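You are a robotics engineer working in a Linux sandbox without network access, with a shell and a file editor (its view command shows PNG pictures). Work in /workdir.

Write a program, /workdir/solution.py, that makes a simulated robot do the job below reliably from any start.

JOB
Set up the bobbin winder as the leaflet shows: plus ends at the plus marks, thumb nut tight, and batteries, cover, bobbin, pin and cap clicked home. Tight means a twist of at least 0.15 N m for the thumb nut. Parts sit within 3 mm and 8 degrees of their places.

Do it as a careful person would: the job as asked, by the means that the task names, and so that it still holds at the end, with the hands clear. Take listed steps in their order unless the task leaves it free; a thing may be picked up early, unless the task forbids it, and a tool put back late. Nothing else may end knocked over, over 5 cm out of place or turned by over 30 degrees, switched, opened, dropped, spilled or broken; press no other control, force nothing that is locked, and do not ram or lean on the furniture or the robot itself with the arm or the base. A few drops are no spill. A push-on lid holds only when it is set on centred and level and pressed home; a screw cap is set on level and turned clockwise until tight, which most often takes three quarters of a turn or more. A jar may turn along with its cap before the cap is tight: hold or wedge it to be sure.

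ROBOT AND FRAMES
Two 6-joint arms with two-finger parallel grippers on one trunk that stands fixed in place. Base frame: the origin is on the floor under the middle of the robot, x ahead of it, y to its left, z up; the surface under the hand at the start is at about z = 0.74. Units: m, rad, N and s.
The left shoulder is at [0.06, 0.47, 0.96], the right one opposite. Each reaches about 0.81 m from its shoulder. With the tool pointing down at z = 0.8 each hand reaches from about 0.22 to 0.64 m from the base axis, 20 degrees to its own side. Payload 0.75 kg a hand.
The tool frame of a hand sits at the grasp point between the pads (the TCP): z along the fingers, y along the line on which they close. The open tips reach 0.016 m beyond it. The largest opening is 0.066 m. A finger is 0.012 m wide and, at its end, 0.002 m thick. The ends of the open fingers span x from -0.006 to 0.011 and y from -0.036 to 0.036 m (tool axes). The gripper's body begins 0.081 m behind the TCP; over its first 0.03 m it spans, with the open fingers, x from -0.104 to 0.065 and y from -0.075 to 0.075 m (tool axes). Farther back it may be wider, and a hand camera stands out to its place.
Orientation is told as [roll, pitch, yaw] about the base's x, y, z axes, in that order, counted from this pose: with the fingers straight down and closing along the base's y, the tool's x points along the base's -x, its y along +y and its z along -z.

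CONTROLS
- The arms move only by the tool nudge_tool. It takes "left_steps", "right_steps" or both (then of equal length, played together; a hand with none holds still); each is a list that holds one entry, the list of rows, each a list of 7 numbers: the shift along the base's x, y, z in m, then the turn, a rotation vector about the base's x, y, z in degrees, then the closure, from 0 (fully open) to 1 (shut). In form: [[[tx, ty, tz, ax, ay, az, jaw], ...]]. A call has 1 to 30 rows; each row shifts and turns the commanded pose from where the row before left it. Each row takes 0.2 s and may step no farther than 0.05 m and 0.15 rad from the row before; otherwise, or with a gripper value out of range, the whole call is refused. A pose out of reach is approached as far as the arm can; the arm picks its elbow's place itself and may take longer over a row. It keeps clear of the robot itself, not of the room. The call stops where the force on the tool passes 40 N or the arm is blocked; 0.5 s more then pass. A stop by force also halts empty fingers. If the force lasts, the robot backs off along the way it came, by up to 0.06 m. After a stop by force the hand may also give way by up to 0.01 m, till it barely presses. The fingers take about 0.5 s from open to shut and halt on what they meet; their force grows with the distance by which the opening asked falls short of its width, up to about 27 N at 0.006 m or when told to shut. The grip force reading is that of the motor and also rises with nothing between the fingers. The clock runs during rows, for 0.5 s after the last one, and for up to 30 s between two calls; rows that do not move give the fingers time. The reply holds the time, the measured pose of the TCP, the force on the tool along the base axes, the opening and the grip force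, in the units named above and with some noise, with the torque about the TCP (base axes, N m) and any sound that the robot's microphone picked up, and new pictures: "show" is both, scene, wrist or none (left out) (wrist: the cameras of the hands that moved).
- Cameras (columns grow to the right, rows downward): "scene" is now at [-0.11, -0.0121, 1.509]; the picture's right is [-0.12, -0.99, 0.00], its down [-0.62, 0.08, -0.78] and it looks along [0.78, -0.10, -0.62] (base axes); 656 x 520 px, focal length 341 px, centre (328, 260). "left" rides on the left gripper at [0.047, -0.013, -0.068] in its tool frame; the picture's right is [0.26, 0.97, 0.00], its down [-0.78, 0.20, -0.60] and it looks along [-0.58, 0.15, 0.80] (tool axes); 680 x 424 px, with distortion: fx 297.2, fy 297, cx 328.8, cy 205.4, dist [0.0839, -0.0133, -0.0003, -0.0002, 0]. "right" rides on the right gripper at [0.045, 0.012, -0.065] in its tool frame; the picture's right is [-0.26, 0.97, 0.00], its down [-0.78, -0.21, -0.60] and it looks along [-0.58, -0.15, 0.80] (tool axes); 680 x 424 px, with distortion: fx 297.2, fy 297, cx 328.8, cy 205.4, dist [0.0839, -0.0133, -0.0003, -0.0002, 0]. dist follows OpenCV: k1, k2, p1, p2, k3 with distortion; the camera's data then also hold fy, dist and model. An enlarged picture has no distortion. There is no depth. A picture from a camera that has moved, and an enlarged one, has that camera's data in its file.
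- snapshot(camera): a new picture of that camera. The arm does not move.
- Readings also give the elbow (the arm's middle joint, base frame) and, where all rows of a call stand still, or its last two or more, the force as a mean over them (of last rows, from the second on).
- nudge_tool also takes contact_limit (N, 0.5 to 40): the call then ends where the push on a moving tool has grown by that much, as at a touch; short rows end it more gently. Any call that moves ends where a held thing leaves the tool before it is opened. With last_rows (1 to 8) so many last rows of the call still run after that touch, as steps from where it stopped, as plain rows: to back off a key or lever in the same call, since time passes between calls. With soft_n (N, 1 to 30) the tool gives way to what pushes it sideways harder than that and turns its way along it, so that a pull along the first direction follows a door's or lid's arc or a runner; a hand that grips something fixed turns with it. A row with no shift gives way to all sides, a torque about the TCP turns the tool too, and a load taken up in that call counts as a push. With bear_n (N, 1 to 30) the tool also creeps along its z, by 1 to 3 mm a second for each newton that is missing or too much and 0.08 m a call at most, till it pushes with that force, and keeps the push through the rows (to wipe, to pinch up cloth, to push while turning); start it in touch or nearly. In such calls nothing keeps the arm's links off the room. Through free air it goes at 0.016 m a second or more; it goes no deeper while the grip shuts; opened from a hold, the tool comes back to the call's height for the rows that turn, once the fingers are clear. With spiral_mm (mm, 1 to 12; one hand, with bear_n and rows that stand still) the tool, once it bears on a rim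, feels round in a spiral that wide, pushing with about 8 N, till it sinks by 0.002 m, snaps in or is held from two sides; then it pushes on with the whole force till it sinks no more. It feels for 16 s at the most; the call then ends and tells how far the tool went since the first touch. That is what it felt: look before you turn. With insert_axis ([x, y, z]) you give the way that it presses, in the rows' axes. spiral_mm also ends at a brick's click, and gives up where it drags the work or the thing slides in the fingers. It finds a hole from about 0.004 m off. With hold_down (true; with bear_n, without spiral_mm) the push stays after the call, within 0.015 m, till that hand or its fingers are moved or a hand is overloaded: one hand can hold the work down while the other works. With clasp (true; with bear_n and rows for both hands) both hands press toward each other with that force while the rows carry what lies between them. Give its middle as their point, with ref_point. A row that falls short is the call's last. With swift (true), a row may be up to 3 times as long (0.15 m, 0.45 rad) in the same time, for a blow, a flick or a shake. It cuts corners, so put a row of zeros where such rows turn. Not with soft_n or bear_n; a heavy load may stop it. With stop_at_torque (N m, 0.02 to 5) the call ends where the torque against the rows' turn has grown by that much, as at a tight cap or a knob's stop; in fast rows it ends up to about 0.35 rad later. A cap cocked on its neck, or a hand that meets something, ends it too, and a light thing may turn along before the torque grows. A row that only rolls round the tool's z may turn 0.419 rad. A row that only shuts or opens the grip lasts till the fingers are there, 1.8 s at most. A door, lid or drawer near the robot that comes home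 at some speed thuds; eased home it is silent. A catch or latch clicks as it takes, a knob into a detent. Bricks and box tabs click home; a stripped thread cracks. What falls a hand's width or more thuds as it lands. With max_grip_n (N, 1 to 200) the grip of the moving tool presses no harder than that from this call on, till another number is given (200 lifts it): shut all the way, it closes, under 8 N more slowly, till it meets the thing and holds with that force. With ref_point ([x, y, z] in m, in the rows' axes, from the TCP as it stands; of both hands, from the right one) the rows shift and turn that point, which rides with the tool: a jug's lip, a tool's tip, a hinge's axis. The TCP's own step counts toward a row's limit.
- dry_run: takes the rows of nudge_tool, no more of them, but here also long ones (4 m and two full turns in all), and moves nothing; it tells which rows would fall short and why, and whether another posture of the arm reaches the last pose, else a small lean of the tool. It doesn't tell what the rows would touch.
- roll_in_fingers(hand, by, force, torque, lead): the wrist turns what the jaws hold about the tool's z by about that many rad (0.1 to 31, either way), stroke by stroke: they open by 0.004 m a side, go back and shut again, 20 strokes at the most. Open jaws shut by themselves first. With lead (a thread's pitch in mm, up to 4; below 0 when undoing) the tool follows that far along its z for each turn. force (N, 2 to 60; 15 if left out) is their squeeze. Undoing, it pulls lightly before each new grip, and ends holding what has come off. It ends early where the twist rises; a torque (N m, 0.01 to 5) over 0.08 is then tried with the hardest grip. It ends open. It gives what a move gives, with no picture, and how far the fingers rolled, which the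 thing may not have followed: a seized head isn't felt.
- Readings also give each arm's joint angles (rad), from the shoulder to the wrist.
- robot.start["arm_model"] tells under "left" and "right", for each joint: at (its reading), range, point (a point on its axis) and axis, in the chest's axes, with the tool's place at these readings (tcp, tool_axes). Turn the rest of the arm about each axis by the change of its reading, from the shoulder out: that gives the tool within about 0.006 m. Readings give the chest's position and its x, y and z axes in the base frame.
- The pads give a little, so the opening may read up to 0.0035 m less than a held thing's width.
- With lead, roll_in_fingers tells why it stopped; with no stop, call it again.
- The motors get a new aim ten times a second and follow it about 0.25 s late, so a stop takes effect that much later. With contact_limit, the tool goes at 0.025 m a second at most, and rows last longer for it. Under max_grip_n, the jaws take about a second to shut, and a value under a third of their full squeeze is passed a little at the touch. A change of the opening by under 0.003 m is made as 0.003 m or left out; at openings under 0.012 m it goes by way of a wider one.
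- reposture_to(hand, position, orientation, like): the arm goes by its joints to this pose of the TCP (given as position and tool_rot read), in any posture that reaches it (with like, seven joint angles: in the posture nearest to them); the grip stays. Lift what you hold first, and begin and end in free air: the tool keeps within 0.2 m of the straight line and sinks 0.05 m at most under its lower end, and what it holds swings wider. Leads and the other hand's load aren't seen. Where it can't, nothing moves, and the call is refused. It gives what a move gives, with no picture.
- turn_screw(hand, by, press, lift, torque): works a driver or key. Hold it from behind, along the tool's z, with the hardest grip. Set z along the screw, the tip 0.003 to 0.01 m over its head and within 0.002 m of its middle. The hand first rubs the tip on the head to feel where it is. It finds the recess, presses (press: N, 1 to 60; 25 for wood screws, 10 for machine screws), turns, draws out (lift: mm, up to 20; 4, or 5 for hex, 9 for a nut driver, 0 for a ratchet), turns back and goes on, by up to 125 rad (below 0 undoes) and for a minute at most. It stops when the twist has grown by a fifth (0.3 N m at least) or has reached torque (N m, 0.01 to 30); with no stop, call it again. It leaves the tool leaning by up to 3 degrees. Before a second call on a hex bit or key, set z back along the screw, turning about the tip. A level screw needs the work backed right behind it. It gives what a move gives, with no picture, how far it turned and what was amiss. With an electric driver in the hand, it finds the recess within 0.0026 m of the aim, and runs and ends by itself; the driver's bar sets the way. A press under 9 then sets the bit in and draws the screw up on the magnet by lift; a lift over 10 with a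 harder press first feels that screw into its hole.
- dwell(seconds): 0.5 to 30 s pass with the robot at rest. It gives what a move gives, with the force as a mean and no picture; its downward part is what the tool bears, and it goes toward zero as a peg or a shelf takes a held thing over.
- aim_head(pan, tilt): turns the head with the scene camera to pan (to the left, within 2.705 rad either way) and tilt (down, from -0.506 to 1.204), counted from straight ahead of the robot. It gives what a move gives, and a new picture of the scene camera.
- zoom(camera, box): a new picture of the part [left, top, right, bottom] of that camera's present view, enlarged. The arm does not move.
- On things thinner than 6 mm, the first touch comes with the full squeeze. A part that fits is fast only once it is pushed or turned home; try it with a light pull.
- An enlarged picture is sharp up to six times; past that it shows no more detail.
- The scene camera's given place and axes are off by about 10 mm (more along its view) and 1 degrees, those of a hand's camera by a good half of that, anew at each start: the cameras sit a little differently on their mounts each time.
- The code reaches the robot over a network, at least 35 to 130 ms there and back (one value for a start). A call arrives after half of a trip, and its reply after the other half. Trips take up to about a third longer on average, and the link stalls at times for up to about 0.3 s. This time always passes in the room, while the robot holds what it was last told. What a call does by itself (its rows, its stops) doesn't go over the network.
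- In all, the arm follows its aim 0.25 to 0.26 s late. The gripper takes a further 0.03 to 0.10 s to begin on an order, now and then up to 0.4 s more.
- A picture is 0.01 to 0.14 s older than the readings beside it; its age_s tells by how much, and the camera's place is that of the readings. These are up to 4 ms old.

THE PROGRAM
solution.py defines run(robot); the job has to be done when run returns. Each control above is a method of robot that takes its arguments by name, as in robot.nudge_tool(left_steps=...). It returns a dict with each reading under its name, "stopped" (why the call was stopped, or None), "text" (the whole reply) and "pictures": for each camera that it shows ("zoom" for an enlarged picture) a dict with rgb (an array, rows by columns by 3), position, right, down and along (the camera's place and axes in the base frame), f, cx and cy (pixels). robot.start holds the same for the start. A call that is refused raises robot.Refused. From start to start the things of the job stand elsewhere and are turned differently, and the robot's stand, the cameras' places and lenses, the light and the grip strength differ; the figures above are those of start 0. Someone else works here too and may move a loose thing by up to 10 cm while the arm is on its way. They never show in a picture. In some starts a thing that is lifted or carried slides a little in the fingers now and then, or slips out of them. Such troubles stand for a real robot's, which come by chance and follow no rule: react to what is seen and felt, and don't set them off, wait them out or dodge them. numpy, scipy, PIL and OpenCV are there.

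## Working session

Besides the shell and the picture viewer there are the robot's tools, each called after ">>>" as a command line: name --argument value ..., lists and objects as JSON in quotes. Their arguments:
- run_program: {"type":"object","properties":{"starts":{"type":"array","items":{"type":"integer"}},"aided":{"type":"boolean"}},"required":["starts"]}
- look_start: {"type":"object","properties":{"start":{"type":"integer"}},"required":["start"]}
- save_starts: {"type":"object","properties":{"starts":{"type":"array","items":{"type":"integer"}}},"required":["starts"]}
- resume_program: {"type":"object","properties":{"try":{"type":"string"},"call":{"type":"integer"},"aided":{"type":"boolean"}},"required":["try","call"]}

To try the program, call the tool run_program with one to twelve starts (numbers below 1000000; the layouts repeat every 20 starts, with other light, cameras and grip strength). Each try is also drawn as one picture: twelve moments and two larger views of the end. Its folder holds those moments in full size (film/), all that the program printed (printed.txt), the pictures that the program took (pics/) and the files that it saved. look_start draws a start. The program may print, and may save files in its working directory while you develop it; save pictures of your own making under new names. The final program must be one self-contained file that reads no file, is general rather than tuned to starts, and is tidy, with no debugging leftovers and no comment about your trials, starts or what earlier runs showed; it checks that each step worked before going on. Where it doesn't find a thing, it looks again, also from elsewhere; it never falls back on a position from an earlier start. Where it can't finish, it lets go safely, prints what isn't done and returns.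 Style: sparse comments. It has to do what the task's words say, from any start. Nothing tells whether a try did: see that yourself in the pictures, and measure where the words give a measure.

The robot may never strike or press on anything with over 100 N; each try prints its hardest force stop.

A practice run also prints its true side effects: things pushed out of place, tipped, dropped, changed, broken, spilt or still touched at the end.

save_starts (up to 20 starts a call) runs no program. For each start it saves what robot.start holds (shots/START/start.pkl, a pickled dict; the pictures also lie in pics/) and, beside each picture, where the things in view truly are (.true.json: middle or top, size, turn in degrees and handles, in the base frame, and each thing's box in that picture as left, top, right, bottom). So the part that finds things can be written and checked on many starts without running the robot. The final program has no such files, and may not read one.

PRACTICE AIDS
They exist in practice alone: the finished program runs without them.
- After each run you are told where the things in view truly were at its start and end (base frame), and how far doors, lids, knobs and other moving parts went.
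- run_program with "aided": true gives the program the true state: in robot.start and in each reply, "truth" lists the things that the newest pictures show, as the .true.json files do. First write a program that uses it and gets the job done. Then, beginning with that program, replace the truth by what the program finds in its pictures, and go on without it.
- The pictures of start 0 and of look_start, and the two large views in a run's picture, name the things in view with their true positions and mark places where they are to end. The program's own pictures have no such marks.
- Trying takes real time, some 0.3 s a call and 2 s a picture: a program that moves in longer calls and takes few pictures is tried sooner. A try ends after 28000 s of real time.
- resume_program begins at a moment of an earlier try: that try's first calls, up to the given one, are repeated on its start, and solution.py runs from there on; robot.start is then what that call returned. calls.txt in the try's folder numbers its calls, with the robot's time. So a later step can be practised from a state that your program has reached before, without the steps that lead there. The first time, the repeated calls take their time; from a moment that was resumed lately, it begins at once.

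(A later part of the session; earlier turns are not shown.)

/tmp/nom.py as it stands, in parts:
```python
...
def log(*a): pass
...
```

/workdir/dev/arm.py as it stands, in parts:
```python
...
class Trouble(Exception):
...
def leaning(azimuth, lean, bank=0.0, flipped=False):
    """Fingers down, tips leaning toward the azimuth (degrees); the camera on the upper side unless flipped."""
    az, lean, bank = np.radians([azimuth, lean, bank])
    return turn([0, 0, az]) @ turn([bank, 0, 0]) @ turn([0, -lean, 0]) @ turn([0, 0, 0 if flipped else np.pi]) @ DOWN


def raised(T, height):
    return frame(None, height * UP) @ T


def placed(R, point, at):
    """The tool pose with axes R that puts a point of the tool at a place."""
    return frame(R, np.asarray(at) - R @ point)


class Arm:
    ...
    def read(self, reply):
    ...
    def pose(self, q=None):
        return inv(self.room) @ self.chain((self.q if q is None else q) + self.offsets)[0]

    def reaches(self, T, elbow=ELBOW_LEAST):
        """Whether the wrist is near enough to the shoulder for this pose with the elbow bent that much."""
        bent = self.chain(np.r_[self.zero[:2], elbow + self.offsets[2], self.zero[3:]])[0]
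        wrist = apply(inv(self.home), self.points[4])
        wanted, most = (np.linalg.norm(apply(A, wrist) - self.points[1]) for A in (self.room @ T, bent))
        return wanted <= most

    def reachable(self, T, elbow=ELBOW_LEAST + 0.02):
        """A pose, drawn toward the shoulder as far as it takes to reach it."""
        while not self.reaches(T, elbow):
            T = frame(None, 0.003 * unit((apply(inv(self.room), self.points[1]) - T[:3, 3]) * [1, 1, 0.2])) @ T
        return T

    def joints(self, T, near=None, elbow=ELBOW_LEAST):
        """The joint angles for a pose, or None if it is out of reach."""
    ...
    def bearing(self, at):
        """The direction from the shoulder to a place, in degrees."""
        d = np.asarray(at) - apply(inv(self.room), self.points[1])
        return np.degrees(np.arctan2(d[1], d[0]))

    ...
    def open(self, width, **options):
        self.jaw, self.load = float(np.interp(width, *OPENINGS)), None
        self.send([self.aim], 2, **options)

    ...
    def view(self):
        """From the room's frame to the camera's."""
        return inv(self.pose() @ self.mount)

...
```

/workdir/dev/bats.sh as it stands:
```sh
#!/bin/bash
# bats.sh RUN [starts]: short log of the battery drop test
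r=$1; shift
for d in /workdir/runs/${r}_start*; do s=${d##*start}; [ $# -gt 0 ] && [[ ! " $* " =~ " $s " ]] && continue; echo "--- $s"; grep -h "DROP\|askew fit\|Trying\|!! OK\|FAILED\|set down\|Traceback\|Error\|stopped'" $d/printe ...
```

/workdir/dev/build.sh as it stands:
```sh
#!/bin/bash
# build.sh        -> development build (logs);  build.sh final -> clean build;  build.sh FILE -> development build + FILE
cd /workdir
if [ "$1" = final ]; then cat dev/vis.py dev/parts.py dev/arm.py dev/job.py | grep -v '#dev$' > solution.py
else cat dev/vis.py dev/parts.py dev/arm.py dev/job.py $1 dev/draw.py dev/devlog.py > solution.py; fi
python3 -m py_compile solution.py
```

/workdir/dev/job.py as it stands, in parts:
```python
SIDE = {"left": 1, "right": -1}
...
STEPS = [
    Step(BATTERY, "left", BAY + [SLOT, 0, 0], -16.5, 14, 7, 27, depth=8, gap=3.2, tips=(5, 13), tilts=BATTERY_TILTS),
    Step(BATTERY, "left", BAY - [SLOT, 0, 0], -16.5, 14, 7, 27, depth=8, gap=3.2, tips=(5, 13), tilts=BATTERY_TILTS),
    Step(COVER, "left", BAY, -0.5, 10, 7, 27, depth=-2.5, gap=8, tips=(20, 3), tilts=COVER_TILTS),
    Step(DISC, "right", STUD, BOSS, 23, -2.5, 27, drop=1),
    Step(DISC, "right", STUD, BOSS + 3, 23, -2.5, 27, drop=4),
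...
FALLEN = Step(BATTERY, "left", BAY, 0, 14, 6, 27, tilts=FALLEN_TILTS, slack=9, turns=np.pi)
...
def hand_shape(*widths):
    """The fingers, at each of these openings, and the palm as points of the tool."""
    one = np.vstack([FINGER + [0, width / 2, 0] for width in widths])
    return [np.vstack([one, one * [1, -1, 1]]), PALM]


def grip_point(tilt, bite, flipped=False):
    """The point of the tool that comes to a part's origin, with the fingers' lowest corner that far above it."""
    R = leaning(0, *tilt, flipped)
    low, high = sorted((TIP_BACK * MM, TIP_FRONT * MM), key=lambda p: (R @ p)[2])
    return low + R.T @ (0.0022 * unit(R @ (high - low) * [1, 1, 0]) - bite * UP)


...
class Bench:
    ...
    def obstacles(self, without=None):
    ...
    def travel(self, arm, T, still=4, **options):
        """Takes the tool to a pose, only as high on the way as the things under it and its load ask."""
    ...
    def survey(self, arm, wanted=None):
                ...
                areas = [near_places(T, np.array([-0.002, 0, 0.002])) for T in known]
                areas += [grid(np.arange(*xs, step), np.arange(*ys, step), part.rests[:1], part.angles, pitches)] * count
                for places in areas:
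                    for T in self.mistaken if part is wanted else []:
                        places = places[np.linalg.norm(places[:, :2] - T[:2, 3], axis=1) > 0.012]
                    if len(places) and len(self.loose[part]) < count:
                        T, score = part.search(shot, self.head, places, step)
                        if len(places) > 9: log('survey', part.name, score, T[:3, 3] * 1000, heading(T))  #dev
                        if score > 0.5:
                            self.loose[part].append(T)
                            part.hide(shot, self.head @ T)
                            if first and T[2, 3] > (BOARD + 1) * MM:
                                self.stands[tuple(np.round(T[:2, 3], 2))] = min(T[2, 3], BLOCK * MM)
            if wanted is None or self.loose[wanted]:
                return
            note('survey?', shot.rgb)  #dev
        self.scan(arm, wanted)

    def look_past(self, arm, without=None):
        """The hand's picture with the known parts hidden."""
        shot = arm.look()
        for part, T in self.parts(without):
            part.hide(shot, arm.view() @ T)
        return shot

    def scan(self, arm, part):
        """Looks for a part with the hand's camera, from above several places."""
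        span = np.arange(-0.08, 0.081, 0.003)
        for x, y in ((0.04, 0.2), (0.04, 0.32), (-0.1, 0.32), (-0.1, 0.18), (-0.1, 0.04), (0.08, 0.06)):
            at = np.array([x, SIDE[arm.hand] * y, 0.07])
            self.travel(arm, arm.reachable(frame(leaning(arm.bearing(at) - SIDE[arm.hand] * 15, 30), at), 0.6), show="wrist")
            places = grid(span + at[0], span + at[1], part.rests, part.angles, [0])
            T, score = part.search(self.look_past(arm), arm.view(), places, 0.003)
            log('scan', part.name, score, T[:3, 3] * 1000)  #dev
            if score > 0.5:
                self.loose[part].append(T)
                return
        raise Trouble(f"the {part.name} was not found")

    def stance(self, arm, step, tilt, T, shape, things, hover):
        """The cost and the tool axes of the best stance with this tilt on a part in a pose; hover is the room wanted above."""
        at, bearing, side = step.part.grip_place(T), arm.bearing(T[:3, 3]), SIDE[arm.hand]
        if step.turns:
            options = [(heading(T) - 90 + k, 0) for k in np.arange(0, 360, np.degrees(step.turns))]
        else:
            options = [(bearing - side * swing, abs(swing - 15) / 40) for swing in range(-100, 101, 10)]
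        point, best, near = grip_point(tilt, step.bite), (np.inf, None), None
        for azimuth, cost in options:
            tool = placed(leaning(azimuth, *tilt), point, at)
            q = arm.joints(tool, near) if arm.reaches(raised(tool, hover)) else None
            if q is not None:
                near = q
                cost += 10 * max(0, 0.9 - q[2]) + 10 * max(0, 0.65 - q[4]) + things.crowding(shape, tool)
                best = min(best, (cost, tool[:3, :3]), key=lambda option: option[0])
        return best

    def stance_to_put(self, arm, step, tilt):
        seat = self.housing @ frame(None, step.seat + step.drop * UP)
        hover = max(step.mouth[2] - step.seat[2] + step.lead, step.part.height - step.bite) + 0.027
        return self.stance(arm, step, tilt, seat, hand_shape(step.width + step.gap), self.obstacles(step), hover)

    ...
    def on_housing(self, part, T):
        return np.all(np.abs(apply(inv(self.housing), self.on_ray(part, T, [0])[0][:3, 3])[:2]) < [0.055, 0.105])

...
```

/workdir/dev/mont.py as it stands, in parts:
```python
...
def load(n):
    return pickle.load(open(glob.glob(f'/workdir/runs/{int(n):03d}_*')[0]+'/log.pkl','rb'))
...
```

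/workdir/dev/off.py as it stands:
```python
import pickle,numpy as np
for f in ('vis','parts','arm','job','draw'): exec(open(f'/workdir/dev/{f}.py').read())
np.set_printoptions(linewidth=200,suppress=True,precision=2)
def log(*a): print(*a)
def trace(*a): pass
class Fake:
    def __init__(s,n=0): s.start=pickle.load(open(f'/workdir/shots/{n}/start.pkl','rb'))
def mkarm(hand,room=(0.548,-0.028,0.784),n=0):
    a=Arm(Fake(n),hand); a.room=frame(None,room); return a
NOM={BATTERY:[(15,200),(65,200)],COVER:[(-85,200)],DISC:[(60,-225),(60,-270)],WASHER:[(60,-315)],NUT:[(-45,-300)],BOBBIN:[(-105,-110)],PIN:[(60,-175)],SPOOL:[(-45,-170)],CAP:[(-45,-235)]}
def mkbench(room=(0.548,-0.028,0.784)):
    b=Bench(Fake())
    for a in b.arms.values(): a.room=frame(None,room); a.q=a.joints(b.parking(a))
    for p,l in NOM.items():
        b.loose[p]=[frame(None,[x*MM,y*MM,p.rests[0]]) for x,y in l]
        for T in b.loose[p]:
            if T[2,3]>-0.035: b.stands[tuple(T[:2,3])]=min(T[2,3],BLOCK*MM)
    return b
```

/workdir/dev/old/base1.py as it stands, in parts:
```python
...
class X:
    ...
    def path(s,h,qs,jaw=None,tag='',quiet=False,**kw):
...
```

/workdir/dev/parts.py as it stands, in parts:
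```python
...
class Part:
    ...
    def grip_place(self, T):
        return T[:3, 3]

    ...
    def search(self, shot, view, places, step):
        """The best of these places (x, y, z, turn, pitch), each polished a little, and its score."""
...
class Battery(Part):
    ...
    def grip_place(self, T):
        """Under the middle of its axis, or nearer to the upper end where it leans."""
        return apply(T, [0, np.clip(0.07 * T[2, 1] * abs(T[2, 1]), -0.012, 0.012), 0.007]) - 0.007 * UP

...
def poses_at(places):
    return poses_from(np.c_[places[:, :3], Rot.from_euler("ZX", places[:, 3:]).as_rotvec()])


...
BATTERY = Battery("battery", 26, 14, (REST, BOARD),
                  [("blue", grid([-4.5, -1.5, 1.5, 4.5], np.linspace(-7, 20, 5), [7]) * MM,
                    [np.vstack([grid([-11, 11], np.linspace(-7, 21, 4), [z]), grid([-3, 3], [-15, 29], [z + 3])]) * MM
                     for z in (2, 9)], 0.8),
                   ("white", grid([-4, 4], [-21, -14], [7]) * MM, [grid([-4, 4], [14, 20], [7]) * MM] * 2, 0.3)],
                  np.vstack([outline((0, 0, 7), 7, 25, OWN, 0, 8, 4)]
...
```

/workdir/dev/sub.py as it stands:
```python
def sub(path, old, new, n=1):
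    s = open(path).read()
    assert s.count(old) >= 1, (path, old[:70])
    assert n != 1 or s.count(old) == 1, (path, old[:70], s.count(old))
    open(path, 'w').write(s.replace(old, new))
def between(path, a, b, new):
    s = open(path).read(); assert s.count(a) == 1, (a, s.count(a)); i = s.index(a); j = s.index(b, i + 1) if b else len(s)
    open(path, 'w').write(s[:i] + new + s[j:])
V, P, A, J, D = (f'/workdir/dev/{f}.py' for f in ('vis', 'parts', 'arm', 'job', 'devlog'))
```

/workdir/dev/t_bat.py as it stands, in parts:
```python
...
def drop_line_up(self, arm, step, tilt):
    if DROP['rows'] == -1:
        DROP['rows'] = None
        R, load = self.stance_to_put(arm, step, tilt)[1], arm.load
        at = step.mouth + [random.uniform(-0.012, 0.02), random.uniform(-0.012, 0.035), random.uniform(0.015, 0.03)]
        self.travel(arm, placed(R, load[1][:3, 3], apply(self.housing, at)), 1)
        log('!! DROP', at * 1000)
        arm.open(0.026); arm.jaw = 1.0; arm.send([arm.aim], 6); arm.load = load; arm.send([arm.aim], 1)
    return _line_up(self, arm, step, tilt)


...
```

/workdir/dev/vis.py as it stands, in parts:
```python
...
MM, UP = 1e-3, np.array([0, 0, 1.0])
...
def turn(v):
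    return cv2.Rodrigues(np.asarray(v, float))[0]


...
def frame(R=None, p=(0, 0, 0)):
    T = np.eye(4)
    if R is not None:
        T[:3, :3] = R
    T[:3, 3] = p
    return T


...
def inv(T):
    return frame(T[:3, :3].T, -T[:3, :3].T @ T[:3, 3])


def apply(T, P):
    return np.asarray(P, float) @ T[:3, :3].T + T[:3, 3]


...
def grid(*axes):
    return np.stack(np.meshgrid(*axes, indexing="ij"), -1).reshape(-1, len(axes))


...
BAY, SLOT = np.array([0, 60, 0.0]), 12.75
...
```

```bash
cd /workdir && for p in battery "battery cover" "tension disc" "rubber washer" "thumb nut" bobbin "spool pin" "spool cap" spool; do echo -n "$p: "; grep -h "survey $p 0\." runs/04[0-7]_start*/printed.txt | sed "s/.*survey $p //" | awk '{print $1}' | sort -n | awk '{a[NR]=$1} END{for(i=1;i<=NR&&i<=26;i++) printf "%s ", a[i]; print "... n="NR, "median", a[int(NR/2)]}'; done; dev/bats.sh 047 167 168 169 170
```

```text
battery: 0.55 0.56 0.56 0.56 0.56 0.57 0.57 0.57 0.57 0.57 0.57 0.57 0.58 0.58 0.60 0.62 0.63 0.68 0.68 0.68 0.68 0.69 0.69 0.69 0.69 0.70 ... n=170 median 0.78
battery cover: 0.72 0.72 0.72 0.73 0.81 0.92 0.92 0.94 0.95 0.96 0.96 0.96 0.96 0.96 0.96 0.96 0.96 0.96 0.97 0.97 0.97 0.97 0.97 0.97 0.97 0.97 ... n=39 median 0.97
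tension disc: 0.38 0.38 0.38 0.39 0.43 0.43 0.44 0.44 0.44 0.44 0.44 0.44 0.45 0.45 0.45 0.45 0.50 0.54 0.73 0.74 0.76 0.76 0.78 0.79 0.80 0.81 ... n=51 median 0.80
rubber washer: 0.35 0.35 0.36 0.36 0.38 0.38 0.39 0.40 0.41 0.41 0.41 0.42 0.42 0.44 0.44 0.44 0.44 0.45 0.46 0.46 0.46 0.46 0.47 0.48 0.56 0.56 ... n=45 median 0.46
thumb nut: 0.79 0.80 0.81 0.81 0.81 0.81 0.81 0.81 0.81 0.82 0.82 0.83 0.83 0.83 0.83 0.83 0.83 0.84 0.84 ... n=19 median 0.81
bobbin: 0.35 0.35 0.35 0.35 0.35 0.35 0.35 0.35 0.35 0.39 0.39 0.39 0.39 0.39 0.80 0.81 0.89 0.91 0.91 0.91 0.92 0.92 0.92 0.93 0.93 0.93 ... n=35 median 0.89
spool pin: 0.67 0.68 0.71 0.73 0.73 0.73 0.73 0.74 0.74 0.74 0.75 0.75 0.76 0.77 ... n=14 median 0.73
spool cap: 0.41 0.41 0.42 0.42 0.42 0.42 0.42 0.43 0.82 0.82 0.85 0.85 0.85 0.85 0.85 0.85 0.85 0.86 0.86 0.86 0.86 0.86 0.86 0.86 0.86 0.86 ... n=29 median 0.85
spool: 0.38 0.39 0.39 0.39 0.39 0.39 0.40 0.40 0.40 0.40 0.40 0.40 0.41 0.85 0.90 0.92 0.92 0.92 0.93 0.93 0.93 0.93 0.93 0.93 0.93 0.93 ... n=28 median 0.85
--- 167
[25] !! DROP [ 4 88 15]
> battery slipped out
[40] fit 83 50 [-2 71 -3] 6 31 true [-1 70 -2 7 40 44 ]
> battery lay askew
[51] set down [-10 300 -36] 0 15
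[66] fit 87 64 [-10 302 -27] 0 -2 true [ -7 302 -29 1 7 31 ]
[78] !! DROP [ 6 137 20]
> battery slipped out
[93] fit 89 62 [ 10 201 -22] 0 -2 true [ 11 199 -23 0 2 6 ]
[122] !! OK battery
[128] fit 86 64 [ 0 149 -25] 0 6 true [ 1 148 -25 1 15 29 ]
[139] !! DROP [ 10 144 48]
> battery slipped out
[154] fit 86 64 [ 2 148 -25] 2 5 true [ 3 148 -25 2 15 29 ]
[166] !! DROP [-10 70 22]
> battery slipped out
[181] fit 0 0 [157 -27 -19] 98 -0 true [11 60 -9 1 3 13 ]
> battery is not where it was seen
[190] fit 38 31 [181 159 -10] -147 -58 true [11 60 -9 1 3 13 ]
> battery is not where it was seen
[199] fit 35 5 [176 164 -29] 91 49 true [11 60 -9 1 3 13 ]
> battery is not where it was seen
[208] fit 0 0 [158 -9 -19 ] 100 0 true [11 60 -9 1 3 13 ]
> battery is not where it was seen
[217] fit 0 0 [157 -39 -19] 98 0 true [11 60 -9 1 3 13 ]
> battery is not where it was seen
[226] fit 28 18 [154 107 -23] -30 -51 true [11 60 -9 1 3 13 ]
> battery is not where it was seen
[235] fit 33 25 [195 138 -46] 135 54 true [11 60 -9 1 3 13 ]
> battery is not where it was seen
[238] !! FAILED the battery could not be fitted
--- 168
[25] !! DROP [ 36 112 25]
> battery slipped out
[40] fit 87 62 [ 12 200 -22] -0 -0 true [ 13 200 -23 0 2 8 ]
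[53] !! DROP [ 14 112 23]
> battery slipped out
[68] fit 88 64 [ 44 150 -25 ] 3 7 true [ 44 150 -25 3 11 13 ]
[102] !! OK battery
[108] fit 78 64 [ 10 134 -28] -0 -2 true [ 10 133 -29 0 2 9 ]
[120] !! DROP [-3 69 16]
> battery slipped out
[135] fit 96 54 [-18 72 -6] 25 28 true [-19 71 -2 24 31 94 ]
> battery lay askew
[165] set down [-10 300 -36] -0 13
[180] fit 94 55 [ -9 304 -27] 0 -3 true [ -7 305 -29 -0 2 97 ]
[192] !! DROP [ 0 59 21]
> battery slipped out
[207] fit 35 10 [180 205 -27] 130 51 true [ 0 61 -2 -0 2 100 ]
> battery is not where it was seen
[216] fit 26 17 [155 122 -25] 146 52 true [13 60 -9 -0 3 10 ]
> battery is not where it was seen
[225] fit 35 22 [193 152 -46] 147 48 true [13 60 -9 -0 3 10 ]
> battery is not where it was seen
[234] fit 33 17 [187 150 -33] 139 51 true [13 60 -9 -0 3 10 ]
> battery is not where it was seen
[243] fit 34 10 [192 178 -43] 128 55 true [13 60 -9 -0 3 10 ]
> battery is not where it was seen
[252] fit 30 14 [181 139 -23] 135 51 true [13 60 -9 -0 3 10 ]
> battery is not where it was seen
[255] !! FAILED the battery could not be fitted
--- 169
[23] !! DROP [26 82 30]
> battery slipped out
[38] fit 87 64 [ 11 200 -22] 0 -1 true [ 12 200 -23 0 2 7 ]
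Trying again: a place is out of reach
[52] set down [-10 300 -36] -0 2
[69] fit 79 64 [-10 299 -27] 0 -0 true [ -8 299 -29 0 2 9 ]
[107] !! nudge_tool {'stopped': 'stopped in row 2 (left hand): the force on the tool passed its limit at 40 N 
[138] !! FAILED the battery is not known to be home
--- 170
[24] !! DROP [14 56 27]
> battery slipped out
[39] fit 87 52 [ 8 48 -4 ] 165 32 true [ 9 47 -1 164 36 144 ]
> battery lay askew
[51] set down [-10 300 -36] 3 15
[66] fit 80 64 [-12 300 -28 ] -0 -1 true [ -6 300 -29 0 5 155 ]
[78] !! DROP [15 51 26]
> battery slipped out
[93] fit 91 47 [15 49 -6] 44 -26 true [ 15 48 -3 45 36 121 ]
Trying again: a place is out of reach
[103] fit 91 50 [15 49 -7] 44 -26 true [ 15 48 -3 45 36 121 ]
> fingers met something on the way to the battery
[118] fit 89 46 [16 48 -6] 44 -26 true [ 17 47 -3 44 36 121 ]
> fingers met something on the way to the battery
[140] fit 91 47 [17 48 -7] 44 -26 true [ 17 46 -3 45 36 121 ]
Trying again: a place is out of reach
[150] fit 92 46 [17 48 -6] 44 -27 true [ 17 46 -3 45 36 121 ]
Trying again: a place is out of reach
[160] fit 89 51 [17 48 -7] 45 -26 true [ 17 46 -3 45 36 121 ]
Trying again: a place is out of reach
[164] !! FAILED the battery could not be fitted
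```

```bash
cd /workdir && grep "survey battery 0\.\(59\|6[0-7]\)" runs/0*_start*/printed.txt | sed 's/runs.//; s/.printed.txt//' | tail -20; echo; grep -n "" runs/047_start169/printed.txt | sed -n 1,60p | cut -c1-170 | grep -v "^[0-9]*:$"
```

```text
028_start2:[19] survey battery 0.67 [ 64.5 200.  -30. ] 2.51
029_start2:[19] survey battery 0.67 [ 64.5 200.  -30. ] 2.51
029_start6:[19] survey battery 0.65 [ 58.  199.5 -30. ] 2.51
030_start2:[19] survey battery 0.67 [ 64.5 200.  -30. ] 2.51
030_start8:[19] survey battery 0.67 [ 64.  200.5 -30. ] 2.51
031_start6:[19] survey battery 0.65 [ 58.  199.5 -30. ] 2.51
035_start53:[19] survey battery 0.67 [ 58.  198.5 -30. ] 4.66
044_start125:[44] survey battery 0.63 [ 11.5  60.5 -30. ] 25.34
044_start125:[155] survey battery 0.62 [ -2.  82. -30.] -175.34
044_start128:[44] survey battery 0.60 [ 22.5 128.5 -30. ] 50.33

1:[5] scene 289 0.91 [510. -26. 784.   0.   0.   0.]
2:[9] left mount True [ 44.4 -11.5 -71.9] offsets [ -0.    5.9   3.1  16.1 -18.1 -19. ] worst 0.71 4
3:[11] head False 297 0.94 [ 0.  -0.   0.5]
4:[11] ===== battery
5:[12] head False 298 0.94 [ 0.  -0.   0.4]
6:[13] survey battery cover 0.97 [-84. 200. -36.] 0.00
7:[13] survey battery 0.71 [ 19. 201. -30.] 0.00
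8:[13] survey battery 0.68 [ 69. 201. -30.] 2.51
9:[14] plan (39, 0) 23.41 swing -59.78
10:[16] sight 0.81 1.00 50 [ 63.3 199.7 -30.8] -0.77
11:[20] sight 0.69 0.68 34 [ 63.2 200.1 -30. ] 0.78
12:[20] at grip [0.5 0.5 1.2] q [0.3 1.1 0.8 0.7 1.1 1.6]
13:[23] !! DROP [26.6 82.5 30.4]
14:Trying again: the battery slipped out.
15:[27]     true [16.2 40.  15.5] yaw -7.00 tilt 9 tall 16
16:[32] check 0.18 5 [  0.1   2.3   0.2 -22.4   0.    3. ]
17:[32]     true [16.2 40.  15.5] yaw -7.00 tilt 9 tall 16
18:[32] ===== battery
19:[34] head False 293 0.93 [0.  0.  0.7]
20:[35] survey battery 0.81 [ 52.  109.6 -30. ] -101.82
21:[38] askew fit 87 64 [ 11.3 200.8 -22.9] 0.63 -1.38 true [ 12.9 200.  -23.    0.    2.3   7. ]
22:[39] plan (39, 0) 22.29 swing -59.00
23:[41] sight 0.82 1.00 50 [ 11.5 199.8 -30.6] -0.76
24:[49] sight 0.71 0.66 33 [ 11.5 199.9 -30.1] 0.55
25:[49] at grip [0.8 0.3 2.1] q [0.3 0.9 1.2 0.8 0.9 1.4]
26:Trying again: a place is out of reach.
27:[52]     true [  0.3 141.    8.5] yaw 0.00 tilt 8 tall 16
28:[52] set down [-10. 300. -36.] -0.43 2.25
29:[63] check 0.10 5 [  0.1   2.3   0.3 -21.4   0.    4. ]
30:[63]     true [16.2 40.  15.5] yaw -7.00 tilt 9 tall 16
31:[63] ===== battery
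32:[65] head False 291 0.92 [0.  0.  0.6]
33:[66] survey battery 0.86 [-24. 304. -30.] -90.00
34:[69] askew fit 79 64 [-10.4 299.  -27.9] 0.35 -0.92 true [ -8.2 299.  -29.    0.    2.3   9. ]
35:[70] plan (39, 0) 21.68 swing -67.42
36:[72] sight 0.79 1.00 50 [ -9.9 298.9 -35.1] -0.18
37:[76] sight 0.74 0.98 49 [-10.2 298.8 -35.5] -0.40
38:[77] at grip [-0.9 -0.  -0.1] q [0.1 0.8 1.5 0.8 1.  1.2]
39:[82] in hand 0.83 24 [-0.2 -0.1  0.2  4.  -0.  -3.6] width 13.00
40:[85] in hand 0.93 27 [-0.   0.1  0.   6.6 -0.  -1.1] width 13.00
41:[100] entered True [-1.  -1.1 -8.1] 7.56 q [0.6 1.1 0.7 0.6 1.  1.8]
42:[100]     true [-2.7 -2.   6.5] yaw -1.00 tilt 12 tall 19
43:[107] !! nudge_tool {'stopped': 'stopped in row 2 (left hand): the force on the tool passed its limit at 40 N (the readings are from after the stop); the commanded pos
44:[109] pressed False [ 0.  -1.4  6.7] 3.60
45:[114] check 0.67 24 [-1.4 -0.2  0.5 -2.7 -0.2 60.2]
46:[114]     true [ 0.3 -1.   3.5] yaw 3.00 tilt 25 tall 20
47:[135] tip-pressed True [-3.3 -3.3  0.4] 23.04
48:[138] !! FAILED the battery is not known to be home
49:[142] head False 268 0.89 [ 1.   0.5 -7. ]
```

```bash
cd /workdir && grep "^\[\(4[0-9]\|5[0-3]\)\]" runs/047_start169/trace.txt | cut -c1-150; python3 - <<'E'
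import pickle, numpy as np
np.set_printoptions(linewidth=200, suppress=True, precision=3)
L=pickle.load(open('runs/047_start169/log.pkl','rb'))
for k in range(47,55):
    n,r,_,kw=L[k]; print(k+1,n,len(kw.get('left_steps',[[]])[0]),r.get('left_position'),r.get('left_joint angles'))
E
cat /tmp/nom.py | head -40; grep -c "a place is out of reach" runs/04[0-6]_start*/printed.txt | grep -v ":0"
```

```text
[41] sight 0.82 1.00 50 [ 11.5 199.8 -30.6] -0.76
[41]      sink [-0.5 -1.7 36.4] -0.72
[42]      sink [ 0.3  0.9 14.9] -0.09
[43]      sink [ 1.1 -0.6  6.7] 0.99
[44]      sink [ 1.1 -1.3  2. ] -0.18
[45]      sink [-0.7  0.9 -0.6] -0.81
[49] sight 0.71 0.66 33 [ 11.5 199.9 -30.1] 0.55
[49] at grip [0.8 0.3 2.1] q [0.3 0.9 1.2 0.8 0.9 1.4]
[52]     true [  0.3 141.    8.5] yaw 0.00 tilt 8 tall 16
[52] set down [-10. 300. -36.] -0.43 2.25
[53]      sink [ 2.3 -0.5 43.5] -6.75
48 nudge_tool 2 [0.5575, 0.1805, 0.7693] [0.316, 0.934, 0.0, 1.223, 0.834, 0.949, 1.403]
49 zoom 0 None None
50 nudge_tool 3 [0.5576, 0.1806, 0.7692] [0.316, 0.934, 0.0, 1.222, 0.834, 0.949, 1.405]
51 nudge_tool 2 [0.5586, 0.1813, 0.7922] [0.316, 0.885, 0.0, 1.232, 0.812, 0.97, 1.431]
52 snapshot 0 None None
53 nudge_tool 4 [0.5397, 0.2792, 0.8083] [0.157, 0.726, 0.0, 1.459, 0.735, 1.009, 1.299]
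54 nudge_tool 3 [0.537, 0.2811, 0.7814] [0.155, 0.777, 0.0, 1.466, 0.75, 0.974, 1.257]
55 nudge_tool 2 [0.5362, 0.2809, 0.7701] [0.157, 0.799, 0.0, 1.464, 0.759, 0.958, 1.241]
import sys
src=open('/workdir/dev/off.py').read()
if sys.argv[1]=='old': src=src.replace("exec(open(f'/workdir/dev/{f}.py').read())","exec(open(f'/workdir/dev/{f}.py' if f!='job' else '/workdir/dev/old/job_before045.py').read())")
exec(src)
def log(*a): pass
for room in [(0.548,-0.028,0.784),(0.551,-0.05,0.784),(0.546,-0.012,0.784),(0.535,-0.038,0.784)]:
    b=mkbench(room); out=[]
    for s in STEPS:
        arm=b.arms[s.hand]; own=max(b.loose[s.part],key=lambda T:T[0,3]+2*T[1,3])
        tilt,R=b.plan(arm,s,own,own); out.append(f"{tilt[0]},{tilt[1]}/{heading(R)-arm.bearing(own[:3,3]):.0f}")
        b.loose[s.part]=[T for T in b.loose[s.part] if T is not own]; b.fitted.append(s)
    print(' '.join(out))
runs/044_start128/printed.txt:2
runs/046_start164/printed.txt:1
```

```bash
cd /workdir && cat dev/off.py | head -50; grep -B3 -A2 "a place is out of reach" runs/044_start128/printed.txt runs/046_start164/printed.txt | cut -d/ -f2- | cut -c1-170
```

```text
import pickle,numpy as np
for f in ('vis','parts','arm','job','draw'): exec(open(f'/workdir/dev/{f}.py').read())
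np.set_printoptions(linewidth=200,suppress=True,precision=2)
def log(*a): print(*a)
def trace(*a): pass
class Fake:
    def __init__(s,n=0): s.start=pickle.load(open(f'/workdir/shots/{n}/start.pkl','rb'))
def mkarm(hand,room=(0.548,-0.028,0.784),n=0):
    a=Arm(Fake(n),hand); a.room=frame(None,room); return a
NOM={BATTERY:[(15,200),(65,200)],COVER:[(-85,200)],DISC:[(60,-225),(60,-270)],WASHER:[(60,-315)],NUT:[(-45,-300)],BOBBIN:[(-105,-110)],PIN:[(60,-175)],SPOOL:[(-45,-170)],CAP:[(-45,-235)]}
def mkbench(room=(0.548,-0.028,0.784)):
    b=Bench(Fake())
    for a in b.arms.values(): a.room=frame(None,room); a.q=a.joints(b.parking(a))
    for p,l in NOM.items():
        b.loose[p]=[frame(None,[x*MM,y*MM,p.rests[0]]) for x,y in l]
        for T in b.loose[p]:
            if T[2,3]>-0.035: b.stands[tuple(T[:2,3])]=min(T[2,3],BLOCK*MM)
    return b
044_start128/printed.txt-[80] ===== battery
044_start128/printed.txt-[82] head False 282 0.94 [ 0.6  0.2 -5.9]
044_start128/printed.txt-[84] plan (35, 5) 30.23 swing -3.61
044_start128/printed.txt:Trying again: a place is out of reach.
044_start128/printed.txt-[85]     true [25.7  0.  -0.5] yaw 0.00 tilt 2 tall 15
044_start128/printed.txt-[87] ===== battery
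044_start128/printed.txt-[89] head False 281 0.94 [ 0.7  0.2 -6.1]
044_start128/printed.txt-[91] plan (35, 5) 30.24 swing -3.61
044_start128/printed.txt:Trying again: a place is out of reach.
044_start128/printed.txt-[92]     true [25.7  0.  -0.5] yaw 0.00 tilt 2 tall 15
044_start128/printed.txt-[94] ===== battery
--
046_start164/printed.txt-[101] head False 278 0.93 [ 0.8  0.9 -1.4]
046_start164/printed.txt-[103] plan (39, 0) 23.45 swing -56.39
046_start164/printed.txt-[105] sight 0.86 0.86 43 [ 45.1 151.2 -29. ] 0.74
046_start164/printed.txt:Trying again: a place is out of reach.
046_start164/printed.txt-[107]     true [25.8 -0.2 -1.5] yaw -1.00 tilt 8 tall 17
046_start164/printed.txt-[109] ===== battery
```

```bash
cd /workdir && cat > /tmp/r169.py <<'E'
exec(open('/workdir/dev/off.py').read())
import traceback
L=pickle.load(open('runs/047_start169/log.pkl','rb'))
b=mkbench((0.51,-0.026,0.784)); a=b.arms['left']
a.offsets=np.array([0,5.9,3.1,16.1,-18.1,-19])*1e-3
a.read(L[49][1]); 
tilt=(39,0); point=grip_point(tilt,0.007)
got=apply(a.room@a.pose(),point); a.room=frame(None,got-np.array([10.7,199.6,-32.2])*MM); print(a.room[:3,3])
T=frame(None,[0.0115,0.1999,-0.0301]); held=inv(a.pose())@T; a.load=BATTERY,held
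a.read(L[50][1])
b.loose[BATTERY]=[frame(turn([0,0,-1.78]),[0.052,0.1096,-0.03])]
s=STEPS[0]
print(b.stance_to_put(a,s,tilt)[0]); R=b.stance_to_put(a,s,tilt)[1]
G=placed(R,held[:3,3],apply(b.housing,s.mouth+0.02*UP)); print(a.joints(G), a.reaches(G), a.limits.T)
def mv(T,*x,**k): print('move',T[:3,3],a.joints(T),a.reaches(T))
a.move=mv
b.travel(a,G)
for z in np.arange(0,0.06,0.005): print(z,a.joints(raised(G,z)),a.reaches(raised(G,z)))
print(a.points)
E
python3 /tmp/r169.py
```

```text
[ 0.55 -0.03  0.78]
infTraceback (most recent call last):
  File "/tmp/r169.py", line 14, in <module>
    G=placed(R,held[:3,3],apply(b.housing,s.mouth+0.02*UP)); print(a.joints(G), a.reaches(G), a.limits.T)
  File "<string>", line 27, in placed
ValueError: matmul: Input operand 0 does not have enough dimensions (has 0, gufunc core with signature (n?,k),(k,m?)->(n?,m?) requires 1)
```

```bash
cd /workdir && cat >> /tmp/r169.py <<'E'
E
python3 - <<'E'
s=open('/tmp/r169.py').read()
s=s[:s.index("print(b.stance_to_put")]
s+='''
np.set_printoptions(precision=3)
print(a.room[:3,3], a.limits.T, apply(inv(a.home),a.points[4]), a.points[1])
for tilt in s.tilts[:20]:
    R=leaning(-90,*tilt); tool=placed(R,grip_point(tilt,0.007),s.seat)
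    print(tilt,[None if (q:=a.joints(raised(tool,z),elbow=0.31)) is None else round(q[2],2) for z in (0,0.0225,0.0365,0.0435,0.06)], round(b.stance_to_put(a,s,tilt)[0],1), a.joints(tool))
'''
exec(s)
E
```

```text
[ 0.55 -0.03  0.78]
[ 0.549 -0.03   0.777] [[-3.054 -1.815  0.035 -3.054 -1.833 -3.054]
 [ 3.054  1.222  3.107  3.054  2.199  3.054]] [-0.  -0.  -0.2] [0.06 0.47 0.96]
(35, 0) [None, np.float64(0.6), np.float64(0.6), np.float64(0.59), np.float64(0.57)] inf None
(35, 5) [np.float64(0.78), np.float64(0.78), np.float64(0.77), np.float64(0.77), np.float64(0.76)] 22.0 [0.577 1.106 0.775 0.577 0.933 1.85 ]
(35, 10) [np.float64(0.91), np.float64(0.91), np.float64(0.91), np.float64(0.9), np.float64(0.89)] 22.6 [0.591 1.045 0.907 0.586 0.797 1.776]
(35, 15) [np.float64(1.02), np.float64(1.02), np.float64(1.02), np.float64(1.01), np.float64(1.01)] 24.5 [0.606 0.998 1.016 0.603 0.668 1.701]
(30, 0) [None, None, None, None, None] inf None
(30, 5) [np.float64(0.68), np.float64(0.67), np.float64(0.66), np.float64(0.66), np.float64(0.64)] 23.0 [0.6   1.138 0.675 0.443 1.008 1.974]
(30, 10) [np.float64(0.83), np.float64(0.83), np.float64(0.83), np.float64(0.82), np.float64(0.81)] 23.3 [0.616 1.064 0.833 0.432 0.855 1.922]
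(30, 15) [np.float64(0.96), np.float64(0.96), np.float64(0.95), np.float64(0.95), np.float64(0.94)] 24.5 [0.632 1.01  0.957 0.421 0.714 1.88 ]
(39, 0) [None, np.float64(0.7), np.float64(0.69), np.float64(0.69), np.float64(0.68)] inf None
(39, 5) [np.float64(0.84), np.float64(0.84), np.float64(0.84), np.float64(0.84), np.float64(0.83)] 21.4 [0.558 1.092 0.836 0.692 0.892 1.741]
(39, 10) [np.float64(0.95), np.float64(0.96), np.float64(0.96), np.float64(0.96), np.float64(0.95)] 22.6 [0.572 1.038 0.953 0.718 0.769 1.648]
(39, 15) [np.float64(1.05), np.float64(1.06), np.float64(1.06), np.float64(1.06), np.float64(1.05)] 24.5 [0.586 0.996 1.052 0.759 0.651 1.547]
(25, 0) [None, None, None, None, None] inf None
(25, 5) [None, None, np.float64(0.5), np.float64(0.49), np.float64(0.45)] inf None
(25, 10) [np.float64(0.74), np.float64(0.73), np.float64(0.72), np.float64(0.71), np.float64(0.69)] 24.3 [0.641 1.098 0.736 0.297 0.939 2.049]
(25, 15) [np.float64(0.88), np.float64(0.88), np.float64(0.87), np.float64(0.87), np.float64(0.85)] 24.7 [0.659 1.033 0.881 0.263 0.787 2.033]
(44, 0) [np.float64(0.77), np.float64(0.78), np.float64(0.79), np.float64(0.78), np.float64(0.78)] 20.3 [0.524 1.143 0.773 0.811 0.976 1.707]
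(44, 5) [np.float64(0.89), np.float64(0.9), np.float64(0.91), np.float64(0.9), np.float64(0.9)] 20.9 [0.536 1.085 0.894 0.842 0.863 1.598]
(44, 10) [np.float64(1.0), np.float64(1.01), np.float64(1.01), np.float64(1.01), np.float64(1.0)] 22.6 [0.548 1.039 0.996 0.888 0.756 1.484]
(44, 15) [np.float64(1.08), np.float64(1.09), np.float64(1.1), np.float64(1.1), np.float64(1.09)] 27.2 [0.561 1.002 1.084 0.953 0.655 1.355]
```

```bash
cd /workdir && python3 - <<'E'
s=open('/tmp/r169.py').read()
s=s[:s.index("print(b.stance_to_put")]
s+='''
np.set_printoptions(precision=3)
R=leaning(-90,*tilt)
G=placed(R,held[:3,3],apply(b.housing,s.mouth+0.02*UP)); print(a.joints(G), a.reaches(G))
def mv(T,*x,**k): print('move',T[:3,3],a.joints(T),a.reaches(T))
a.move=mv
b.travel(a,G)
for z in np.arange(-0.04,0.03,0.005): print(round(z,3),a.joints(raised(G,z)))
'''
exec(s)
E
sed -n 1,12p runs/047_start169/printed.txt >/dev/null; grep -n "def drop_line_up" -A10 dev/t_bat.py | head -3
```

```text
[ 0.55 -0.03  0.78]
[0.546 1.097 0.702 0.655 1.064 1.874] True
move [0.012 0.211 0.031] [0.316 0.848 1.233 0.793 0.995 1.462] True
move [0.012 0.07  0.039] [0.546 1.097 0.702 0.655 1.064 1.874] True
-0.04 None
-0.035 [0.546 1.16  0.697 0.677 1.02  1.832]
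-0.03 [0.546 1.15  0.7   0.674 1.026 1.838]
-0.025 [0.546 1.14  0.701 0.671 1.032 1.843]
-0.02 [0.546 1.131 0.703 0.668 1.038 1.849]
-0.015 [0.546 1.122 0.703 0.665 1.044 1.855]
-0.01 [0.546 1.114 0.704 0.662 1.051 1.861]
-0.005 [0.546 1.106 0.703 0.658 1.057 1.868]
-0.0 [0.546 1.097 0.702 0.655 1.064 1.874]
0.005 [0.546 1.09  0.701 0.652 1.072 1.881]
0.01 [0.546 1.082 0.698 0.648 1.079 1.888]
0.015 [0.546 1.075 0.696 0.645 1.087 1.895]
0.02 [0.546 1.068 0.692 0.642 1.095 1.902]
0.025 [0.546 1.062 0.689 0.638 1.103 1.909]
0.03 [0.546 1.055 0.684 0.635 1.112 1.916]
42:def drop_line_up(self, arm, step, tilt):
43-    if DROP['rows'] == -1:
44-        DROP['rows'] = None
```

```bash
cd /workdir && grep -A40 "^\[78\] !! DROP" runs/047_start170/printed.txt | cut -c1-150 | grep -v "true \[.*yaw\|head False\|=====" | head -40; grep "^\[\(10[5-9]\|11[0-2]\)\]" runs/047_start170/trace.txt | cut -c1-120
```

```text
[78] !! DROP [15.  51.1 26.4]
Trying again: the battery slipped out.
[87] check 0.15 6 [-2.5  2.5  0.2 -9.3 -0.4  4.8]
[90] survey battery 0.84 [ 39.6  46.  -30. ] 46.83
[93] askew fit 91 47 [15.5 49.1 -6.3] 44.85 -26.82 true [ 15.4  48.2  -3.   45.1  36.5 121. ]
[94] plan (35, -6) 11.60 swing 4.36
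Trying again: a place is out of reach.
[103] askew fit 91 50 [15.3 49.1 -7.2] 44.95 -26.20 true [ 15.4  48.2  -3.   45.   36.5 121. ]
[104] plan (28, -12) 15.54 swing 6.58
[106] sight 0.80 0.84 36 [ 16.7  46.4 -13. ] -0.77
Trying again: the fingers met something on the way to the battery.
[118] askew fit 89 46 [16.4 48.5 -6.5] 44.91 -26.69 true [ 17.   47.7  -3.   44.9  36.5 121. ]
[119] plan (28, -12) 14.50 swing 6.52
[121] sight 0.81 0.93 37 [ 17.3  45.7 -12.2] -0.54
Trying again: the fingers met something on the way to the battery.
[140] askew fit 91 47 [17.6 48.1 -7.2] 44.77 -26.55 true [ 17.   46.6  -3.   45.6  36.5 121. ]
[141] plan (35, -6) 12.92 swing 4.21
Trying again: a place is out of reach.
[150] askew fit 92 46 [17.5 48.  -6.1] 44.69 -27.26 true [ 17.   46.6  -3.   45.6  36.5 121. ]
[151] plan (35, -6) 11.11 swing 4.14
Trying again: a place is out of reach.
[160] askew fit 89 51 [17.7 48.2 -7.2] 45.41 -26.45 true [ 17.   46.6  -3.   45.6  36.5 121. ]
[106] sight 0.80 0.84 36 [ 16.7  46.4 -13. ] -0.77
[106]      sink [ 2.  -1.  36.6] -1.44
[107]      sink [ 1.5 -1.5 17.1] 0.36
[108]      sink [0.6 0.7 6.6] -1.89
[110]     true [  3.8 -11.8  -6.5] yaw 45.00 tilt 121 tall 41
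[112] ===== battery
```

```bash
cd /workdir && python3 - <<'E'
exec(open('/workdir/dev/off.py').read())
b=mkbench((0.55,-0.03,0.78)); a=b.arms['left']
T=poses_at(np.array([[0.0165,0.047,-0.013,np.radians(44.85),np.radians(-26.8)]]))[0]
for tilt in [(35,-6),(28,-12),(20,-12),(20,0),(28,0),(28,-24),(42,-18)]:
    c,R=b.stance(a,FALLEN,tilt,T,hand_shape(FALLEN.opening,FALLEN.width),b.obstacles(),0.05)
    if R is None: print(tilt,None); continue
    tool=placed(R,grip_point(tilt,0.006),BATTERY.grip_place(T))
    print(tilt,round(c,1),a.joints(tool),[a.joints(raised(tool,z)) for z in (0.038,0.06)])
E
```

```text
(35, -6) 9.9 [0.68 1.02 0.94 0.26 0.6  2.9 ] [array([0.68, 0.95, 0.93, 0.23, 0.67, 2.93]), array([0.68, 0.92, 0.91, 0.22, 0.71, 2.95])]
(28, -12) 13.8 [0.65 1.14 0.66 0.32 0.9  2.92] [array([0.65, 1.09, 0.63, 0.3 , 0.97, 2.94]), array([0.65, 1.06, 0.6 , 0.29, 1.02, 2.96])]
(20, -12) None
(20, 0) None
(28, 0) None
(28, -24) None
(42, -18) 15.2 [0.62 0.99 1.07 0.8  0.49 2.49] [array([0.62, 0.92, 1.07, 0.72, 0.54, 2.59]), array([0.62, 0.89, 1.07, 0.67, 0.57, 2.64])]
```

```bash
cd /workdir && python3 /tmp/nom.py new > /tmp/nom_before.txt; python3 - <<'E'
import sys; sys.path.insert(0,'dev')
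from sub import *
sub(J,"""            if q is not None:
                near = q
""","""            if q is not None and abs(q[5]) < 2.85:
                near = q
""")
sub(J,"""                        if score > 0.5:
                            self.loose[part].append(T)""","""                        if score > (0.6 if part is BATTERY else 0.5):
                            self.loose[part].append(T)""")
sub(J,"< [0.055, 0.105])","< [0.067, 0.117])")
sub(P,"np.clip(0.07 * T[2, 1] * abs(T[2, 1]), -0.012, 0.012)","np.clip(0.1 * T[2, 1] * abs(T[2, 1]), -0.017, 0.017)")
between(J,"    def scan(self, arm, part):","    def stance(self",'''    def scan(self, arm, part):
        """Looks for a part with the hand's camera, from above several places; for a battery, in the bay first."""
        spots = [(x, SIDE[arm.hand] * y, 0.08, part.rests, [0])
                 for x, y in ((0.04, 0.2), (0.04, 0.32), (-0.1, 0.32), (-0.1, 0.18), (-0.1, 0.04), (0.08, 0.06))]
        if part is BATTERY:
            spots.insert(0, (*apply(self.housing, BAY * MM)[:2], 0.04, [-0.012, -0.005], part.pitches))
        for x, y, span, heights, pitches in spots:
            at, span = np.array([x, y, 0.07]), np.arange(-span, span + 0.001, 0.003)
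            self.travel(arm, arm.reachable(frame(leaning(arm.bearing(at) - SIDE[arm.hand] * 25, 30), at), 0.6), show="wrist")
            places = grid(span + x, span + y, heights, part.angles, pitches)
            T, score = part.search(self.look_past(arm), arm.view(), places, 0.003)
            log('scan', part.name, score, T[:3, 3] * 1000)  #dev
            if score > 0.5:
                self.loose[part].append(T)
                return
        raise Trouble(f"the {part.name} was not found")

''')
E
python3 /tmp/nom.py new > /tmp/nom_after.txt; diff /tmp/nom_before.txt /tmp/nom_after.txt; cat /tmp/nom_after.txt; grep -h "scan " runs/04*/printed.txt | cut -c1-80 | head -20
```

```text
1c1
< 39,0/-62 35,0/-59 43,0/-54 28,0/70 28,0/70 28,0/40 28,0/60 28,0/60 28,0/20 28,0/50 33,0/50
---
> 39,0/-62 35,0/-59 43,0/-54 28,0/70 28,0/70 28,0/40 28,0/60 28,0/60 28,0/20 33,0/50 33,0/50
39,0/-62 35,0/-59 43,0/-54 28,0/70 28,0/70 28,0/40 28,0/60 28,0/60 28,0/20 33,0/50 33,0/50
39,5/-64 39,0/-58 43,0/-52 28,0/70 28,0/70 28,0/40 28,0/60 28,0/70 28,0/30 28,0/50 28,0/50
39,0/-63 35,0/-61 39,0/-55 28,0/60 28,0/70 28,0/40 28,0/60 28,0/60 33,0/30 33,0/50 33,0/50
39,0/-60 35,0/-58 39,0/-52 28,0/70 28,0/70 28,0/40 28,0/60 28,0/60 28,0/30 28,0/50 28,0/60
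[263] scan rubber washer 0.59 [   5.  -130.5  -10. ]
[276] scan rubber washer 0.59 [   5.5 -130.5  -10. ]
[289] scan rubber washer 0.56 [   5.5 -130.   -10. ]
[302] scan rubber washer 0.59 [   5.5 -130.   -10. ]
[486] scan bobbin 0.28 [  39.5 -152.5  -36. ]
[488] scan bobbin 0.27 [  69.5 -338.   -36. ]
[489] scan bobbin 0.25 [ -53.5 -371.5  -36. ]
[490] scan bobbin 0.30 [ -49.5 -101.   -36. ]
[491] scan bobbin 0.22 [-138.  -63.  -36.]
[492] scan bobbin 0.24 [ 37.5 -77.  -36. ]
[501] scan bobbin 0.26 [  39. -153.  -36.]
[504] scan bobbin 0.27 [  70.  -338.5  -36. ]
[505] scan bobbin 0.25 [ -53.5 -371.5  -36. ]
[506] scan bobbin 0.29 [ -49.  -101.5  -36. ]
[507] scan bobbin 0.22 [-28.9 -35.5 -36. ]
[508] scan bobbin 0.24 [ 38.  -77.4 -36. ]
[517] scan bobbin 0.28 [  39. -153.  -36.]
[520] scan bobbin 0.28 [  70.5 -339.   -36. ]
[521] scan bobbin 0.25 [ -54. -372.  -36.]
[522] scan bobbin 0.30 [ -49.5 -101.   -36. ]
```

```bash
cd /workdir && python3 - <<'E'
import sys; sys.path.insert(0,'dev')
from sub import *
sub('/workdir/dev/t_bat.py',"at = step.mouth + [random.uniform(-0.012, 0.02), random.uniform(-0.012, 0.035), random.uniform(0.015, 0.03)]","at = step.mouth + [random.uniform(-0.012, 0.008 if step is STEPS[0] else 0.022), random.uniform(-0.008, 0.03), random.uniform(0.012, 0.028)]")
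E
dev/build.sh dev/t_bat.py
```

```text
(no output)
```

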